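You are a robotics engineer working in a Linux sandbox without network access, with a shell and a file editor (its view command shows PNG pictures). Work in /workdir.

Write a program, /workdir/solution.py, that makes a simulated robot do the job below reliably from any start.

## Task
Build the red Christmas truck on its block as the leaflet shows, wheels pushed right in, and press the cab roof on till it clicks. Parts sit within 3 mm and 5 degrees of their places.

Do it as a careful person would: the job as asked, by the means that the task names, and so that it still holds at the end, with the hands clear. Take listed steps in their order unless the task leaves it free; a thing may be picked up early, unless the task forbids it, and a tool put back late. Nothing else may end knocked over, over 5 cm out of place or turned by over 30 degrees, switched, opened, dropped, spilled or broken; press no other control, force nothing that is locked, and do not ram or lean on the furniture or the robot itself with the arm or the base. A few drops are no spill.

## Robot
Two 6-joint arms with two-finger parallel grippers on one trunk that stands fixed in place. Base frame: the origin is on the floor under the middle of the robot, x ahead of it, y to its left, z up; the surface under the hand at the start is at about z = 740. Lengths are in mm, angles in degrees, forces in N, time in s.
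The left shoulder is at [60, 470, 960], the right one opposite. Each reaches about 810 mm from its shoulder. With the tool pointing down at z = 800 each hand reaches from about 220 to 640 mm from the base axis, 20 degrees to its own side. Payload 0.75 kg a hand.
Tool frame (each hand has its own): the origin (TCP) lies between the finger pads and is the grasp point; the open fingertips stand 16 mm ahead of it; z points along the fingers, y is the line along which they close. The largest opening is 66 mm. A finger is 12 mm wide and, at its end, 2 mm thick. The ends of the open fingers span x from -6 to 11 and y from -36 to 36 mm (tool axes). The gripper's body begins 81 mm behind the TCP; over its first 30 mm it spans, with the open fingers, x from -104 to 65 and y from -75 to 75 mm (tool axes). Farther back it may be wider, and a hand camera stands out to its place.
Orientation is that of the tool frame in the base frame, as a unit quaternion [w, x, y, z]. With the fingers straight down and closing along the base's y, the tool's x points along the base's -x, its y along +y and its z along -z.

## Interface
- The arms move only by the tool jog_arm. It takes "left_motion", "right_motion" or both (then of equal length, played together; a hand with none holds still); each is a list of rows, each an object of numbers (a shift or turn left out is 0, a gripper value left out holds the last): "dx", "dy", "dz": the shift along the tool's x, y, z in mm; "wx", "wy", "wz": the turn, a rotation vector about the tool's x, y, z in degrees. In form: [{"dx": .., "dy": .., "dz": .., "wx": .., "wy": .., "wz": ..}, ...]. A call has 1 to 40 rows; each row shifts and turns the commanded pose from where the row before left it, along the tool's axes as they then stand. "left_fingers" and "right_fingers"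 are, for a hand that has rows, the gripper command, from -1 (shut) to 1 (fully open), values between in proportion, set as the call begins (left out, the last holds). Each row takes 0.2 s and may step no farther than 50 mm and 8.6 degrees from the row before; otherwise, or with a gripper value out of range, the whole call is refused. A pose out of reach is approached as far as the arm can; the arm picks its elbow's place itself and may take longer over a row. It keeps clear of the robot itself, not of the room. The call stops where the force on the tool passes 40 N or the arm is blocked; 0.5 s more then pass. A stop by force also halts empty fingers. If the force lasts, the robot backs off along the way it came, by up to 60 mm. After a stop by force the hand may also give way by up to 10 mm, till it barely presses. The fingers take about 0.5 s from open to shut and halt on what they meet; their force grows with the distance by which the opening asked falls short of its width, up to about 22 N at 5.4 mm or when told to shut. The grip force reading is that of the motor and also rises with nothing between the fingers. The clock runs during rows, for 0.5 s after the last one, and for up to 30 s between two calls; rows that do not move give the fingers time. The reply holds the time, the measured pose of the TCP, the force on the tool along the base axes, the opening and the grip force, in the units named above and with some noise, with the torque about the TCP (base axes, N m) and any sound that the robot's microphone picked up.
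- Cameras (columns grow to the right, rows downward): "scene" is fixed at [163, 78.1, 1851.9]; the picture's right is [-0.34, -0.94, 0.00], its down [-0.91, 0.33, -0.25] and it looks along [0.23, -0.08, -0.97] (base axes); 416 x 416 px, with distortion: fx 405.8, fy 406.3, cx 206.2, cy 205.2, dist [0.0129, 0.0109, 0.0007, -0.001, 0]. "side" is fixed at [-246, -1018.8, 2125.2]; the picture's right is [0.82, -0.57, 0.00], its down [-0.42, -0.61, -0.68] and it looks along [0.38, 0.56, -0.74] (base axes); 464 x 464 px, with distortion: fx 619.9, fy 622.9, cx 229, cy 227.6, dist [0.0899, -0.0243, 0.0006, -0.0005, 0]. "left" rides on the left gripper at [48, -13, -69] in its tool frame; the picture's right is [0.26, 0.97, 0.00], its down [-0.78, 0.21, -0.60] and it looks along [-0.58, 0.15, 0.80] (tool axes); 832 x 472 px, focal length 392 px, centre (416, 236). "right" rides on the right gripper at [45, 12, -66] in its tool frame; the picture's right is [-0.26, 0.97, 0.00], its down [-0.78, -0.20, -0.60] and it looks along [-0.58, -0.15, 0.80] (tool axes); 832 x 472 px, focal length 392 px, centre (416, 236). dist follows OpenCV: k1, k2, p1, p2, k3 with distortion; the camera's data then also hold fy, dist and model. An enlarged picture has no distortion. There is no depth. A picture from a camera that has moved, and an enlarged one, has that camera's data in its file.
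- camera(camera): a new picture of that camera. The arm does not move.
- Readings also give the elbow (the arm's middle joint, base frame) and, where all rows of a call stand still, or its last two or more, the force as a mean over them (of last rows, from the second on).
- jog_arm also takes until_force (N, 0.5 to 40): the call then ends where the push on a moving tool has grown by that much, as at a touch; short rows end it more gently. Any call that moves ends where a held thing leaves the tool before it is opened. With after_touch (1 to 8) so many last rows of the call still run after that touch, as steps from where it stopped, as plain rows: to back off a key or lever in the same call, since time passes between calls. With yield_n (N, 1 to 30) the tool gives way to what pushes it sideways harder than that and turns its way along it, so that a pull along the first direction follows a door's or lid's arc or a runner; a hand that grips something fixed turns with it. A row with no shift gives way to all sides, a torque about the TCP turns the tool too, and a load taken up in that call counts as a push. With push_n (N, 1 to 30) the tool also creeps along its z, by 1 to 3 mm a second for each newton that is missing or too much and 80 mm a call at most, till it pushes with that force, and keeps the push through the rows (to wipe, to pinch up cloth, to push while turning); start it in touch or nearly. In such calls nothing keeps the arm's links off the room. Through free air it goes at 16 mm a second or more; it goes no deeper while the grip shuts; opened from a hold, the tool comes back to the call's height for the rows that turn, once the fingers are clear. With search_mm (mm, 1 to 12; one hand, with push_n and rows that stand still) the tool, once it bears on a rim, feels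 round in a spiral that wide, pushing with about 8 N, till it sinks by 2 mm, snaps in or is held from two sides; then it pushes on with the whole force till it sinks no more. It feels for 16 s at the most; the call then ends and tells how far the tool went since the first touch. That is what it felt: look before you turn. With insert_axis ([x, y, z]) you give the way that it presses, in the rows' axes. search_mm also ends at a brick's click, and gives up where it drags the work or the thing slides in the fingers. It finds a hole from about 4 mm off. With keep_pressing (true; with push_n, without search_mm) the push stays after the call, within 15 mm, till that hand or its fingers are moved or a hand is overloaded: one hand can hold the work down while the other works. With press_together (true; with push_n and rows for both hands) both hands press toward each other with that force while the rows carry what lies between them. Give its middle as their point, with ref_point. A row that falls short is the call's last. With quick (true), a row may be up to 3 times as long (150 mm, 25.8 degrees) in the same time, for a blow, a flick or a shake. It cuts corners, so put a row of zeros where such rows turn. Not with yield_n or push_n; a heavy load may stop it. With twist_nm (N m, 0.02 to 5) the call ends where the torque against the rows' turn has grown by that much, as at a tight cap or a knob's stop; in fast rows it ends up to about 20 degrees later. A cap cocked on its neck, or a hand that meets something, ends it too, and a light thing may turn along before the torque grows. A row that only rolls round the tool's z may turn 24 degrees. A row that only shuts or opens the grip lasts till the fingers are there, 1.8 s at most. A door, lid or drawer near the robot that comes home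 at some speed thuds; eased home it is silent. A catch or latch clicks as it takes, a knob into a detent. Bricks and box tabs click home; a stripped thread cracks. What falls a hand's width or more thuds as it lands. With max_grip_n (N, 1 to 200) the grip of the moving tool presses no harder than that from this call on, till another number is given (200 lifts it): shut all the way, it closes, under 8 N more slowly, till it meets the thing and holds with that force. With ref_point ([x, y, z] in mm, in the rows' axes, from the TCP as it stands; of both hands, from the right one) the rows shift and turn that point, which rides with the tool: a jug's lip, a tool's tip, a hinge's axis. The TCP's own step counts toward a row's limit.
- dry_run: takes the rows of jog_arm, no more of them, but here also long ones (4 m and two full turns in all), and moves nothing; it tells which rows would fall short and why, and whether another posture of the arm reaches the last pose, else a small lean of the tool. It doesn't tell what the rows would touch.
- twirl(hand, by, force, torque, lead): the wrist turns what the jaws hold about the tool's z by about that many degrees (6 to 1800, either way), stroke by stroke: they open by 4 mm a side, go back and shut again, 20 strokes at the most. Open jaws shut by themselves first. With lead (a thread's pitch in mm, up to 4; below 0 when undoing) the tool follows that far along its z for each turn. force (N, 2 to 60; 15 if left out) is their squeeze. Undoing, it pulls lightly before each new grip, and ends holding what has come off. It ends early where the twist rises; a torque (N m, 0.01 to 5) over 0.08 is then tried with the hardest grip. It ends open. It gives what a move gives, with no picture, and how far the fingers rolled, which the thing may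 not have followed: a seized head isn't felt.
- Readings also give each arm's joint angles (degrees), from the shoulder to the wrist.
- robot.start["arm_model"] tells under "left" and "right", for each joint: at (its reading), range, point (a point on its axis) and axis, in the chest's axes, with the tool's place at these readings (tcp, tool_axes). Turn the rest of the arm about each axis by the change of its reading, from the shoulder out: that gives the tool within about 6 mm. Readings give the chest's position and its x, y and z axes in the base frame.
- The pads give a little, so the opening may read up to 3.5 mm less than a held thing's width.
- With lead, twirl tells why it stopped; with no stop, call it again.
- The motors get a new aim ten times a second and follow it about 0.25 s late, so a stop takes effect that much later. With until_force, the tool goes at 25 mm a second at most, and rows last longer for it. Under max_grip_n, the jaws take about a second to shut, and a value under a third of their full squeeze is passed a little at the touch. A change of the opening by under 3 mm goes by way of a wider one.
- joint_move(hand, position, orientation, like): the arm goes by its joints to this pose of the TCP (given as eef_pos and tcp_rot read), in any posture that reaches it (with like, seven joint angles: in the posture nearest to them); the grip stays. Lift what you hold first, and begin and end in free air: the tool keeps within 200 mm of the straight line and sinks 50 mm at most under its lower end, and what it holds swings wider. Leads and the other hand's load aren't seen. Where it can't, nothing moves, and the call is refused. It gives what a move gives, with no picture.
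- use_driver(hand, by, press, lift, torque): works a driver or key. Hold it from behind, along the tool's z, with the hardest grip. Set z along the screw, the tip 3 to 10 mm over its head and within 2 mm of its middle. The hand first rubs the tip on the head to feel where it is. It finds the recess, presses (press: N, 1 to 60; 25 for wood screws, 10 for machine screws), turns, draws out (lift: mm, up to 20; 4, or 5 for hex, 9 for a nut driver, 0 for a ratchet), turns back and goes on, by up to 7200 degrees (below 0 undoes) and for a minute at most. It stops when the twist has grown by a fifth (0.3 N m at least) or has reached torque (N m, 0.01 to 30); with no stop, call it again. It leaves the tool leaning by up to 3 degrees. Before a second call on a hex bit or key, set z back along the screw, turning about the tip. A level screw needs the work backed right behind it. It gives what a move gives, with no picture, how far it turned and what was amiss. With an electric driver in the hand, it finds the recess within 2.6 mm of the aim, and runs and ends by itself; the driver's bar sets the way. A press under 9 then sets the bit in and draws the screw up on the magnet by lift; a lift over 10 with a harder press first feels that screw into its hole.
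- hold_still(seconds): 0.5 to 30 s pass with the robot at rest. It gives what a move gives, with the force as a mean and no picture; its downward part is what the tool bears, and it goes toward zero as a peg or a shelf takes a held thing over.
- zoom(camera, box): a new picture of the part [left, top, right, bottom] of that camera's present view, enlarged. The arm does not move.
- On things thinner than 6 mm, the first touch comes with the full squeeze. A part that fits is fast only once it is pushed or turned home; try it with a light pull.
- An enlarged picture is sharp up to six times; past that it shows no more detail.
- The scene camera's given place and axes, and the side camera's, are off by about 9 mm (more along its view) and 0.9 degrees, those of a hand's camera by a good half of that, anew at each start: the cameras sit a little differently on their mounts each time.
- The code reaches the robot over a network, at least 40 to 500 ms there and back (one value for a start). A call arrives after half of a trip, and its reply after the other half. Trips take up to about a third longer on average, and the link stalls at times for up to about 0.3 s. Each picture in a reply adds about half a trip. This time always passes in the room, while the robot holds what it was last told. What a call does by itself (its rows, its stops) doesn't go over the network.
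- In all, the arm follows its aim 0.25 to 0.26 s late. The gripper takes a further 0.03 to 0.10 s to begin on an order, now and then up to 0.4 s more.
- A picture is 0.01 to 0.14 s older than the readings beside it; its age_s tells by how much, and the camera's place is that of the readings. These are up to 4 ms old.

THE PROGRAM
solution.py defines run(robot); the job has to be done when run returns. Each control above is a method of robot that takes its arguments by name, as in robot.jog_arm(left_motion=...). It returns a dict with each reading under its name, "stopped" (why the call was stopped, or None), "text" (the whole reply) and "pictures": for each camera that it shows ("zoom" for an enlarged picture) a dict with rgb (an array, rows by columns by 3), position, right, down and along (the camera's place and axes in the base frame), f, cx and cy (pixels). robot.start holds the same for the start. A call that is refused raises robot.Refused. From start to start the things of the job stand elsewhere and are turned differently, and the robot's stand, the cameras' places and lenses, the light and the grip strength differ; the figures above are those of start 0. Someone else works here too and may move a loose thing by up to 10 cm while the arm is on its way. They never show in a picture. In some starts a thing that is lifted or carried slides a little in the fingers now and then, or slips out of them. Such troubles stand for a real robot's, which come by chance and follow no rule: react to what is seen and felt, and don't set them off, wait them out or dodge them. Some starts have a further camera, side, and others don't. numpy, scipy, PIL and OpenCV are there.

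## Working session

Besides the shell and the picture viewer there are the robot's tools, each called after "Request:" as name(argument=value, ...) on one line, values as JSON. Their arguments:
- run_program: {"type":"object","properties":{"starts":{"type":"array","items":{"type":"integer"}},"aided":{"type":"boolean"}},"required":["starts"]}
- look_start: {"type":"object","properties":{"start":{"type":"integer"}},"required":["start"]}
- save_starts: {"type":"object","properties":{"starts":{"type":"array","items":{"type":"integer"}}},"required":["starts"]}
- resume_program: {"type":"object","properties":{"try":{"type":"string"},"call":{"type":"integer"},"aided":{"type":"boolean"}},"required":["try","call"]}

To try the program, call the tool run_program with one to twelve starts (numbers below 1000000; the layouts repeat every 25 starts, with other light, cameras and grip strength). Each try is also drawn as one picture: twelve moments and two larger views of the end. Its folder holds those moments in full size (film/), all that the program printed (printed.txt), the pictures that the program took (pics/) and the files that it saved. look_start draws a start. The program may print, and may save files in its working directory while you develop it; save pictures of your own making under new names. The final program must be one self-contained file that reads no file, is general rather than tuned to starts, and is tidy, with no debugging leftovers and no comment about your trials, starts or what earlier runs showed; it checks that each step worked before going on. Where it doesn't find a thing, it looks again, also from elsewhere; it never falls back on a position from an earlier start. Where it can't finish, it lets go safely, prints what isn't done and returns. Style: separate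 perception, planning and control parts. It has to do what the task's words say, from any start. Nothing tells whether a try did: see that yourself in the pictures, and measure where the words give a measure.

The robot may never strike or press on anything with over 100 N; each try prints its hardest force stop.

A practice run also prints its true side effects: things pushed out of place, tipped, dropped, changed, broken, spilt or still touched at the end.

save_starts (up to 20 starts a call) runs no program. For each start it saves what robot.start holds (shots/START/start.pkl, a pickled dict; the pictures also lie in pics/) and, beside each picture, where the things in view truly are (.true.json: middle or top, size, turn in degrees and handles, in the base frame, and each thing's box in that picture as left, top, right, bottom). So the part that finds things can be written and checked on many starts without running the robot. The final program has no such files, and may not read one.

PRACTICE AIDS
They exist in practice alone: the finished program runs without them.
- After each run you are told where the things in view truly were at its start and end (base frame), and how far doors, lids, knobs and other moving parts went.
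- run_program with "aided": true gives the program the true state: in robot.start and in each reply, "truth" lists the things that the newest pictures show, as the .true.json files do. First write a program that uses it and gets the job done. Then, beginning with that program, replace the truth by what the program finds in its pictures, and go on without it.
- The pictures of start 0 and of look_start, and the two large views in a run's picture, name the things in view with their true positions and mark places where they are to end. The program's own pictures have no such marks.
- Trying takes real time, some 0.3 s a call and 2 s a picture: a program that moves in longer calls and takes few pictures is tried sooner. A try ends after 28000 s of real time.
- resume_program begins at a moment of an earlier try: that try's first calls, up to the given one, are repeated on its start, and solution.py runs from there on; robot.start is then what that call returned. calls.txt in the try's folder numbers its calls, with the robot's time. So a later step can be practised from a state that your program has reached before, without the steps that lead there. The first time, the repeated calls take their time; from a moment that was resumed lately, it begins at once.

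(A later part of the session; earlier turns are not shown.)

Request:
run_program(starts=[197,177,178,179,181,182,185,191,196])

```text
start 197: the program ran to its end; ended at 1371 s after 603 calls; force stops 0; side effects: none; picture: runs/039_start197/film.png
truly, at the start (base frame, mm): truck wheel middle [290.0, 174.0, 771.0], turned 180.0 degrees; truck wheel middle [370.0, 174.0, 771.0], turned 180.0 degrees; bed side middle [542.0, 213.0, 766.0], turned -172.0 degrees; stake rail middle [599.0, 86.0, 771.0], turned 89.0 degrees; little fir tree middle [422.0, 234.0, 799.0], turned 13.0 degrees; truck wheel middle [259.0, -123.0, 771.0], turned 109.0 degrees; truck wheel middle [388.0, -90.0, 771.0], turned -88.0 degrees; bed side middle [567.0, -50.0, 766.0], turned 33.0 degrees; stake rail middle [514.0, -275.0, 752.0], turned -6.0 degrees; little fir tree middle [298.0, -185.0, 799.0], turned -3.0 degrees; truck hood middle [310.0, 286.0, 768.0], turned 0.0 degrees; truck cab middle [378.0, -219.0, 789.0], turned -103.0 degrees; radiator grille middle [400.0, 295.0, 773.0], turned 0.0 degrees; tailgate middle [470.0, 310.0, 773.0], turned 0.0 degrees; cab roof middle [259.0, -274.0, 753.0], turned 178.0 degrees; truck chassis middle [422.0, 50.0, 781.0], turned 0.0 degrees
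truly, at the end (base frame, mm): truck wheel middle [497.0, 88.0, 775.0], turned 178.0 degrees; truck wheel middle [343.0, 90.0, 775.0], turned -179.0 degrees; bed side middle [497.0, 93.0, 802.0], turned -180.0 degrees; stake rail middle [497.0, 85.0, 827.0], turned -180.0 degrees; little fir tree middle [523.0, 49.0, 826.0], turned 101.0 degrees; truck wheel middle [496.0, 11.0, 775.0], turned -1.0 degrees; truck wheel middle [342.0, 12.0, 775.0], turned 1.0 degrees; bed side middle [497.0, 7.0, 802.0], turned 0.0 degrees; stake rail middle [497.0, 15.0, 827.0], turned 180.0 degrees; little fir tree middle [471.0, 50.0, 826.0], turned -23.0 degrees; truck hood middle [343.0, 51.0, 804.0], turned -1.0 degrees; truck cab middle [408.0, 51.0, 825.0], turned -1.0 degrees; radiator grille middle [302.0, 51.0, 797.0], turned -1.0 degrees; tailgate middle [547.0, 49.0, 797.0], turned 0.0 degrees; cab roof middle [408.0, 51.0, 864.0], turned -1.0 degrees; cross panel middle [397.0, -765.0, 804.0], turned -90.0 degrees
The truck is built.

start 177: the program ran to its end; ended at 1583 s after 726 calls; force stops 0; side effects: none; picture: runs/039_start177/film.png
truly, at the start (base frame, mm): truck wheel middle [340.0, 174.0, 771.0], turned -180.0 degrees; truck wheel middle [413.0, 161.0, 771.0], turned 91.0 degrees; bed side middle [539.0, 148.0, 766.0], turned -164.0 degrees; stake rail middle [593.0, 205.0, 771.0], turned 176.0 degrees; little fir tree middle [575.0, 289.0, 799.0], turned -110.0 degrees; truck wheel middle [340.0, -74.0, 771.0], turned 0.0 degrees; truck wheel middle [420.0, -74.0, 771.0], turned 0.0 degrees; bed side middle [517.0, -57.0, 766.0], turned -156.0 degrees; stake rail middle [591.0, -286.0, 753.0], turned 165.0 degrees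; little fir tree middle [697.0, -98.0, 767.0], turned -76.0 degrees; truck hood middle [327.0, 318.0, 768.0], turned -15.0 degrees; truck cab middle [473.0, -198.0, 789.0], turned 83.0 degrees; radiator grille middle [450.0, 295.0, 773.0], turned 0.0 degrees; tailgate middle [520.0, 310.0, 773.0], turned 0.0 degrees; cab roof middle [324.0, -216.0, 756.0], turned 150.0 degrees; truck chassis middle [472.0, 50.0, 781.0], turned 0.0 degrees
truly, at the end (base frame, mm): truck wheel middle [544.0, 88.0, 775.0], turned 178.0 degrees; truck wheel middle [390.0, 89.0, 775.0], turned 179.0 degrees; bed side middle [544.0, 92.0, 802.0], turned 180.0 degrees; stake rail middle [544.0, 84.0, 827.0], turned 179.0 degrees; little fir tree middle [569.0, 49.0, 826.0], turned -71.0 degrees; truck wheel middle [543.0, 11.0, 775.0], turned -1.0 degrees; truck wheel middle [389.0, 12.0, 775.0], turned 0.0 degrees; bed side middle [543.0, 6.0, 802.0], turned -1.0 degrees; stake rail middle [543.0, 15.0, 827.0], turned -1.0 degrees; little fir tree middle [518.0, 49.0, 826.0], turned 23.0 degrees; truck hood middle [390.0, 50.0, 804.0], turned 179.0 degrees; truck cab middle [454.0, 50.0, 825.0], turned 179.0 degrees; radiator grille middle [350.0, 51.0, 797.0], turned -1.0 degrees; tailgate middle [593.0, 49.0, 797.0], turned -1.0 degrees; cab roof middle [454.0, 50.0, 864.0], turned -1.0 degrees; cross panel middle [447.0, -765.0, 804.0], turned -90.0 degrees
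The truck is built.

start 178: the program ran to its end; ended at 1908 s after 760 calls; force stops 0; side effects: none; picture: runs/039_start178/film.png
truly, at the start (base frame, mm): truck wheel middle [290.0, 174.0, 771.0], turned -180.0 degrees; truck wheel middle [438.0, 176.0, 771.0], turned -46.0 degrees; bed side middle [604.0, -10.0, 766.0], turned 86.0 degrees; stake rail middle [610.0, 230.0, 752.0], turned 98.0 degrees; little fir tree middle [618.0, 352.0, 790.0], turned 8.0 degrees; truck wheel middle [260.0, -102.0, 771.0], turned -121.0 degrees; truck wheel middle [385.0, -100.0, 771.0], turned 33.0 degrees; bed side middle [478.0, -38.0, 766.0], turned 174.0 degrees; stake rail middle [502.0, -234.0, 753.0], turned -91.0 degrees; little fir tree middle [622.0, -287.0, 790.0], turned 52.0 degrees; truck hood middle [316.0, 273.0, 768.0], turned 171.0 degrees; truck cab middle [380.0, -190.0, 789.0], turned 0.0 degrees; radiator grille middle [400.0, 295.0, 773.0], turned 0.0 degrees; tailgate middle [470.0, 310.0, 773.0], turned 0.0 degrees; cab roof middle [267.0, -208.0, 756.0], turned 122.0 degrees; truck chassis middle [422.0, 50.0, 781.0], turned 0.0 degrees
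truly, at the end (base frame, mm): truck wheel middle [342.0, 86.0, 775.0], turned -178.0 degrees; truck wheel middle [496.0, 90.0, 775.0], turned -177.0 degrees; bed side middle [498.0, 8.0, 802.0], turned 1.0 degrees; stake rail middle [496.0, 86.0, 827.0], turned -179.0 degrees; little fir tree middle [523.0, 52.0, 826.0], turned 31.0 degrees; truck wheel middle [498.0, 13.0, 775.0], turned 1.0 degrees; truck wheel middle [344.0, 9.0, 775.0], turned 1.0 degrees; bed side middle [496.0, 94.0, 802.0], turned -179.0 degrees; stake rail middle [497.0, 16.0, 827.0], turned 1.0 degrees; little fir tree middle [471.0, 51.0, 826.0], turned 97.0 degrees; truck hood middle [343.0, 48.0, 804.0], turned -179.0 degrees; truck cab middle [408.0, 50.0, 825.0], turned 1.0 degrees; radiator grille middle [303.0, 47.0, 797.0], turned 1.0 degrees; tailgate middle [547.0, 52.0, 797.0], turned 1.0 degrees; cab roof middle [408.0, 50.0, 864.0], turned 1.0 degrees; cross panel middle [397.0, -765.0, 804.0], turned -90.0 degrees
At the right bed side: the fingers met something on the way to the bed side.
At the right stake rail: the stake rail lies otherwise than it seemed.
The truck is built.

start 179: the program ran to its end; ended at 1710 s after 786 calls; force stops 0; side effects: none; picture: runs/039_start179/film.png
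truly, at the start (base frame, mm): truck wheel middle [390.0, 124.0, 771.0], turned 180.0 degrees; truck wheel middle [468.0, 108.0, 771.0], turned -172.0 degrees; bed side middle [574.0, 160.0, 766.0], turned 159.0 degrees; stake rail middle [578.0, 81.0, 771.0], turned -173.0 degrees; little fir tree middle [716.0, 299.0, 790.0], turned 60.0 degrees; truck wheel middle [347.0, -131.0, 762.0], turned -98.0 degrees; truck wheel middle [522.0, -195.0, 771.0], turned -85.0 degrees; bed side middle [464.0, -265.0, 766.0], turned 82.0 degrees; stake rail middle [539.0, -136.0, 771.0], turned 168.0 degrees; little fir tree middle [758.0, -251.0, 760.0], turned 80.0 degrees; truck hood middle [399.0, 247.0, 768.0], turned -61.0 degrees; truck cab middle [552.0, -264.0, 789.0], turned 88.0 degrees; radiator grille middle [500.0, 245.0, 773.0], turned 0.0 degrees; tailgate middle [570.0, 260.0, 773.0], turned 0.0 degrees; cab roof middle [375.0, -257.0, 756.0], turned -100.0 degrees; truck chassis middle [522.0, 0.0, 781.0], turned 0.0 degrees
truly, at the end (base frame, mm): truck wheel middle [588.0, 38.0, 775.0], turned -178.0 degrees; truck wheel middle [433.0, 36.0, 775.0], turned -179.0 degrees; bed side middle [587.0, 43.0, 802.0], turned -179.0 degrees; stake rail middle [588.0, -35.0, 827.0], turned -179.0 degrees; little fir tree middle [614.0, 0.0, 826.0], turned -3.0 degrees; truck wheel middle [589.0, -39.0, 775.0], turned 0.0 degrees; truck wheel middle [435.0, -41.0, 775.0], turned 1.0 degrees; bed side middle [589.0, -43.0, 802.0], turned 1.0 degrees; stake rail middle [587.0, 35.0, 827.0], turned -179.0 degrees; little fir tree middle [562.0, 0.0, 826.0], turned 98.0 degrees; truck hood middle [434.0, -3.0, 804.0], turned 1.0 degrees; truck cab middle [499.0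, -1.0, 825.0], turned -180.0 degrees; radiator grille middle [394.0, -3.0, 797.0], turned 1.0 degrees; tailgate middle [638.0, 1.0, 797.0], turned 1.0 degrees; cab roof middle [499.0, -1.0, 864.0], turned -180.0 degrees; cross panel middle [497.0, -815.0, 804.0], turned -90.0 degrees
The truck is built.

start 181: the program ran to its end; ended at 1743 s after 716 calls; force stops 0; side effects: none; picture: runs/039_start181/film.png
truly, at the start (base frame, mm): truck wheel middle [340.0, 124.0, 771.0], turned 180.0 degrees; truck wheel middle [421.0, 76.0, 771.0], turned -172.0 degrees; bed side middle [608.0, 85.0, 766.0], turned -2.0 degrees; stake rail middle [575.0, 195.0, 775.0], turned 0.0 degrees; little fir tree middle [451.0, 164.0, 799.0], turned 51.0 degrees; truck wheel middle [340.0, -124.0, 771.0], turned 0.0 degrees; truck wheel middle [420.0, -124.0, 771.0], turned 0.0 degrees; bed side middle [550.0, -130.0, 766.0], turned 0.0 degrees; stake rail middle [637.0, -325.0, 762.0], turned 12.0 degrees; little fir tree middle [676.0, -260.0, 790.0], turned -123.0 degrees; truck hood middle [371.0, 271.0, 768.0], turned 31.0 degrees; truck cab middle [475.0, -265.0, 789.0], turned -13.0 degrees; radiator grille middle [450.0, 245.0, 773.0], turned 0.0 degrees; tailgate middle [520.0, 260.0, 773.0], turned 0.0 degrees; cab roof middle [322.0, -244.0, 756.0], turned 25.0 degrees; truck chassis middle [472.0, 0.0, 781.0], turned 0.0 degrees
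truly, at the end (base frame, mm): truck wheel middle [541.0, 41.0, 775.0], turned 2.0 degrees; truck wheel middle [387.0, 39.0, 775.0], turned 180.0 degrees; bed side middle [541.0, 45.0, 802.0], turned -179.0 degrees; stake rail middle [541.0, 37.0, 827.0], turned 0.0 degrees; little fir tree middle [568.0, 2.0, 826.0], turned -36.0 degrees; truck wheel middle [542.0, -36.0, 775.0], turned 0.0 degrees; truck wheel middle [388.0, -38.0, 775.0], turned 2.0 degrees; bed side middle [542.0, -41.0, 802.0], turned 1.0 degrees; stake rail middle [542.0, -33.0, 827.0], turned 1.0 degrees; little fir tree middle [516.0, 2.0, 826.0], turned -63.0 degrees; truck hood middle [388.0, 0.0, 804.0], turned -180.0 degrees; truck cab middle [452.0, 1.0, 825.0], turned -180.0 degrees; radiator grille middle [348.0, 0.0, 797.0], turned 1.0 degrees; tailgate middle [591.0, 3.0, 797.0], turned 1.0 degrees; cab roof middle [452.0, 1.0, 864.0], turned 0.0 degrees; cross panel middle [447.0, -815.0, 804.0], turned -90.0 degrees
The truck is built.

start 182: the program ran to its end; ended at 1939 s after 819 calls; force stops 0; side effects: none; picture: runs/039_start182/film.png
truly, at the start (base frame, mm): truck wheel middle [382.0, 219.0, 771.0], turned 66.0 degrees; truck wheel middle [500.0, 179.0, 771.0], turned 44.0 degrees; bed side middle [626.0, 171.0, 766.0], turned 5.0 degrees; stake rail middle [625.0, 245.0, 775.0], turned 0.0 degrees; little fir tree middle [715.0, 348.0, 790.0], turned 44.0 degrees; truck wheel middle [356.0, -129.0, 771.0], turned -157.0 degrees; truck wheel middle [470.0, -74.0, 771.0], turned 0.0 degrees; bed side middle [624.0, -65.0, 766.0], turned 101.0 degrees; stake rail middle [688.0, -251.0, 762.0], turned 66.0 degrees; little fir tree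 middle [576.0, -246.0, 799.0], turned -43.0 degrees; truck hood middle [389.0, 332.0, 768.0], turned 49.0 degrees; truck cab middle [503.0, -195.0, 789.0], turned -2.0 degrees; radiator grille middle [500.0, 295.0, 773.0], turned 0.0 degrees; tailgate middle [570.0, 310.0, 773.0], turned 0.0 degrees; cab roof middle [385.0, -225.0, 756.0], turned -90.0 degrees; cross panel middle [497.0, -765.0, 804.0], turned -90.0 degrees
truly, at the end (base frame, mm): truck wheel middle [437.0, 86.0, 775.0], turned -180.0 degrees; truck wheel middle [591.0, 86.0, 775.0], turned -180.0 degrees; bed side middle [591.0, 90.0, 802.0], turned -180.0 degrees; stake rail middle [591.0, 82.0, 827.0], turned -180.0 degrees; little fir tree middle [565.0, 47.0, 826.0], turned -70.0 degrees; truck wheel middle [591.0, 9.0, 775.0], turned 0.0 degrees; truck wheel middle [437.0, 9.0, 775.0], turned -1.0 degrees; bed side middle [591.0, 4.0, 802.0], turned 0.0 degrees; stake rail middle [590.0, 13.0, 827.0], turned 0.0 degrees; little fir tree middle [617.0, 47.0, 826.0], turned -99.0 degrees; truck hood middle [437.0, 48.0, 804.0], turned -180.0 degrees; truck cab middle [502.0, 48.0, 825.0], turned 180.0 degrees; radiator grille middle [397.0, 48.0, 797.0], turned 0.0 degrees; tailgate middle [641.0, 47.0, 797.0], turned 0.0 degrees; cab roof middle [502.0, 48.0, 864.0], turned 180.0 degrees; cross panel middle [497.0, -765.0, 804.0], turned -90.0 degrees
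At the grille: the grille is held so that it won't go in.
At the left stake rail: the left arm was stopped: stopped in row 11 (left hand): the held thing left the tool; the commanded pose is now the measured one.
The truck is built.

start 185: the program ran to its end; ended at 1554 s after 709 calls; force stops 0; side effects: none; picture: runs/039_start185/film.png
truly, at the start (base frame, mm): truck wheel middle [340.0, 74.0, 771.0], turned 180.0 degrees; truck wheel middle [471.0, 67.0, 771.0], turned -104.0 degrees; bed side middle [606.0, 53.0, 766.0], turned 168.0 degrees; stake rail middle [609.0, 111.0, 771.0], turned -174.0 degrees; little fir tree middle [662.0, 248.0, 790.0], turned 150.0 degrees; truck wheel middle [340.0, -174.0, 771.0], turned 0.0 degrees; truck wheel middle [420.0, -174.0, 771.0], turned 0.0 degrees; bed side middle [536.0, -164.0, 766.0], turned -27.0 degrees; stake rail middle [372.0, -371.0, 762.0], turned -177.0 degrees; little fir tree middle [636.0, -197.0, 799.0], turned -81.0 degrees; truck hood middle [361.0, 236.0, 768.0], turned 139.0 degrees; truck cab middle [448.0, -271.0, 789.0], turned 88.0 degrees; radiator grille middle [450.0, 195.0, 773.0], turned 0.0 degrees; tailgate middle [520.0, 210.0, 773.0], turned 0.0 degrees; cab roof middle [320.0, -271.0, 756.0], turned -12.0 degrees; truck chassis middle [472.0, -50.0, 781.0], turned 0.0 degrees
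truly, at the end (base frame, mm): truck wheel middle [388.0, -9.0, 775.0], turned 180.0 degrees; truck wheel middle [542.0, -9.0, 775.0], turned -179.0 degrees; bed side middle [541.0, -5.0, 802.0], turned -180.0 degrees; stake rail middle [541.0, -13.0, 827.0], turned -180.0 degrees; little fir tree middle [516.0, -48.0, 826.0], turned 39.0 degrees; truck wheel middle [542.0, -86.0, 775.0], turned 0.0 degrees; truck wheel middle [388.0, -87.0, 775.0], turned 0.0 degrees; bed side middle [542.0, -91.0, 802.0], turned 0.0 degrees; stake rail middle [542.0, -82.0, 827.0], turned 0.0 degrees; little fir tree middle [568.0, -48.0, 826.0], turned 150.0 degrees; truck hood middle [388.0, -49.0, 804.0], turned 0.0 degrees; truck cab middle [453.0, -48.0, 825.0], turned 0.0 degrees; radiator grille middle [348.0, -49.0, 797.0], turned 0.0 degrees; tailgate middle [592.0, -48.0, 797.0], turned 0.0 degrees; cab roof middle [453.0, -48.0, 864.0], turned -180.0 degrees; red napkin middle [426.0, 425.0, 756.0], its own corners [[405.0, 524.0, 741.0], [333.0, 417.0, 745.0], [394.0, 330.0, 769.0], [527.0, 463.0, 741.0]], 35% lying open
The truck is built.

start 191: the program ran to its end; ended at 1531 s after 650 calls; force stops 0; side effects: none; picture: runs/039_start191/film.png
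truly, at the start (base frame, mm): truck wheel middle [290.0, 124.0, 771.0], turned -180.0 degrees; truck wheel middle [352.0, 131.0, 771.0], turned 70.0 degrees; bed side middle [543.0, 135.0, 766.0], turned -165.0 degrees; stake rail middle [587.0, 313.0, 762.0], turned -3.0 degrees; little fir tree middle [415.0, 102.0, 799.0], turned 89.0 degrees; truck wheel middle [221.0, -84.0, 758.0], turned -84.0 degrees; truck wheel middle [386.0, -137.0, 771.0], turned -67.0 degrees; bed side middle [500.0, -130.0, 766.0], turned 0.0 degrees; stake rail middle [590.0, -7.0, 771.0], turned 99.0 degrees; little fir tree middle [624.0, -290.0, 790.0], turned -45.0 degrees; truck hood middle [327.0, 247.0, 768.0], turned -12.0 degrees; truck cab middle [389.0, -267.0, 789.0], turned -150.0 degrees; radiator grille middle [400.0, 245.0, 773.0], turned 0.0 degrees; tailgate middle [470.0, 260.0, 773.0], turned 0.0 degrees; cab roof middle [260.0, -271.0, 756.0], turned -86.0 degrees; truck chassis middle [422.0, 0.0, 781.0], turned 0.0 degrees
truly, at the end (base frame, mm): truck wheel middle [498.0, -37.0, 775.0], turned 1.0 degrees; truck wheel middle [343.0, 39.0, 775.0], turned -179.0 degrees; bed side middle [498.0, 44.0, 802.0], turned -180.0 degrees; stake rail middle [498.0, 36.0, 827.0], turned 1.0 degrees; little fir tree middle [524.0, 1.0, 826.0], turned 113.0 degrees; truck wheel middle [497.0, 40.0, 775.0], turned 2.0 degrees; truck wheel middle [344.0, -38.0, 775.0], turned 0.0 degrees; bed side middle [498.0, -42.0, 802.0], turned 0.0 degrees; stake rail middle [498.0, -33.0, 827.0], turned 180.0 degrees; little fir tree middle [471.0, 1.0, 826.0], turned 100.0 degrees; truck hood middle [344.0, 0.0, 804.0], turned 0.0 degrees; truck cab middle [408.0, 1.0, 825.0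], turned 0.0 degrees; radiator grille middle [304.0, 0.0, 797.0], turned 0.0 degrees; tailgate middle [548.0, 2.0, 797.0], turned 0.0 degrees; cab roof middle [408.0, 1.0, 864.0], turned -179.0 degrees; cross panel middle [397.0, -815.0, 804.0], turned -90.0 degrees
The truck is built.

start 196: the program ran to its end; ended at 1662 s after 703 calls; force stops 0; side effects: none; picture: runs/039_start196/film.png
truly, at the start (base frame, mm): truck wheel middle [340.0, 74.0, 771.0], turned -180.0 degrees; truck wheel middle [420.0, 74.0, 771.0], turned -180.0 degrees; bed side middle [550.0, 80.0, 766.0], turned -180.0 degrees; stake rail middle [606.0, 222.0, 771.0], turned -49.0 degrees; little fir tree middle [449.0, 129.0, 799.0], turned -81.0 degrees; truck wheel middle [340.0, -174.0, 771.0], turned 0.0 degrees; truck wheel middle [486.0, -184.0, 771.0], turned 143.0 degrees; bed side middle [602.0, -188.0, 766.0], turned -153.0 degrees; stake rail middle [620.0, -367.0, 762.0], turned -169.0 degrees; little fir tree middle [605.0, -315.0, 801.0], turned 0.0 degrees; truck hood middle [340.0, 229.0, 768.0], turned -23.0 degrees; truck cab middle [470.0, -302.0, 789.0], turned -42.0 degrees; radiator grille middle [450.0, 195.0, 773.0], turned 0.0 degrees; tailgate middle [520.0, 210.0, 773.0], turned 0.0 degrees; cab roof middle [331.0, -300.0, 756.0], turned 124.0 degrees; truck chassis middle [472.0, -50.0, 781.0], turned 0.0 degrees
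truly, at the end (base frame, mm): truck wheel middle [544.0, -11.0, 775.0], turned -179.0 degrees; truck wheel middle [390.0, -13.0, 775.0], turned -179.0 degrees; bed side middle [544.0, -7.0, 802.0], turned -179.0 degrees; stake rail middle [543.0, -14.0, 827.0], turned 1.0 degrees; little fir tree middle [570.0, -49.0, 826.0], turned -6.0 degrees; truck wheel middle [391.0, -90.0, 775.0], turned 0.0 degrees; truck wheel middle [545.0, -88.0, 775.0], turned 0.0 degrees; bed side middle [545.0, -92.0, 802.0], turned 1.0 degrees; stake rail middle [544.0, -84.0, 827.0], turned -179.0 degrees; little fir tree middle [518.0, -50.0, 826.0], turned -103.0 degrees; truck hood middle [391.0, -51.0, 804.0], turned -179.0 degrees; truck cab middle [455.0, -50.0, 825.0], turned -179.0 degrees; radiator grille middle [350.0, -52.0, 797.0], turned 1.0 degrees; tailgate middle [594.0, -49.0, 797.0], turned 1.0 degrees; cab roof middle [455.0, -50.0, 864.0], turned 1.0 degrees; red napkin middle [426.0, 425.0, 756.0], its own corners [[405.0, 524.0, 741.0], [333.0, 417.0, 745.0], [394.0, 330.0, 769.0], [527.0, 463.0, 741.0]], 35% lying open
The truck is built.
```

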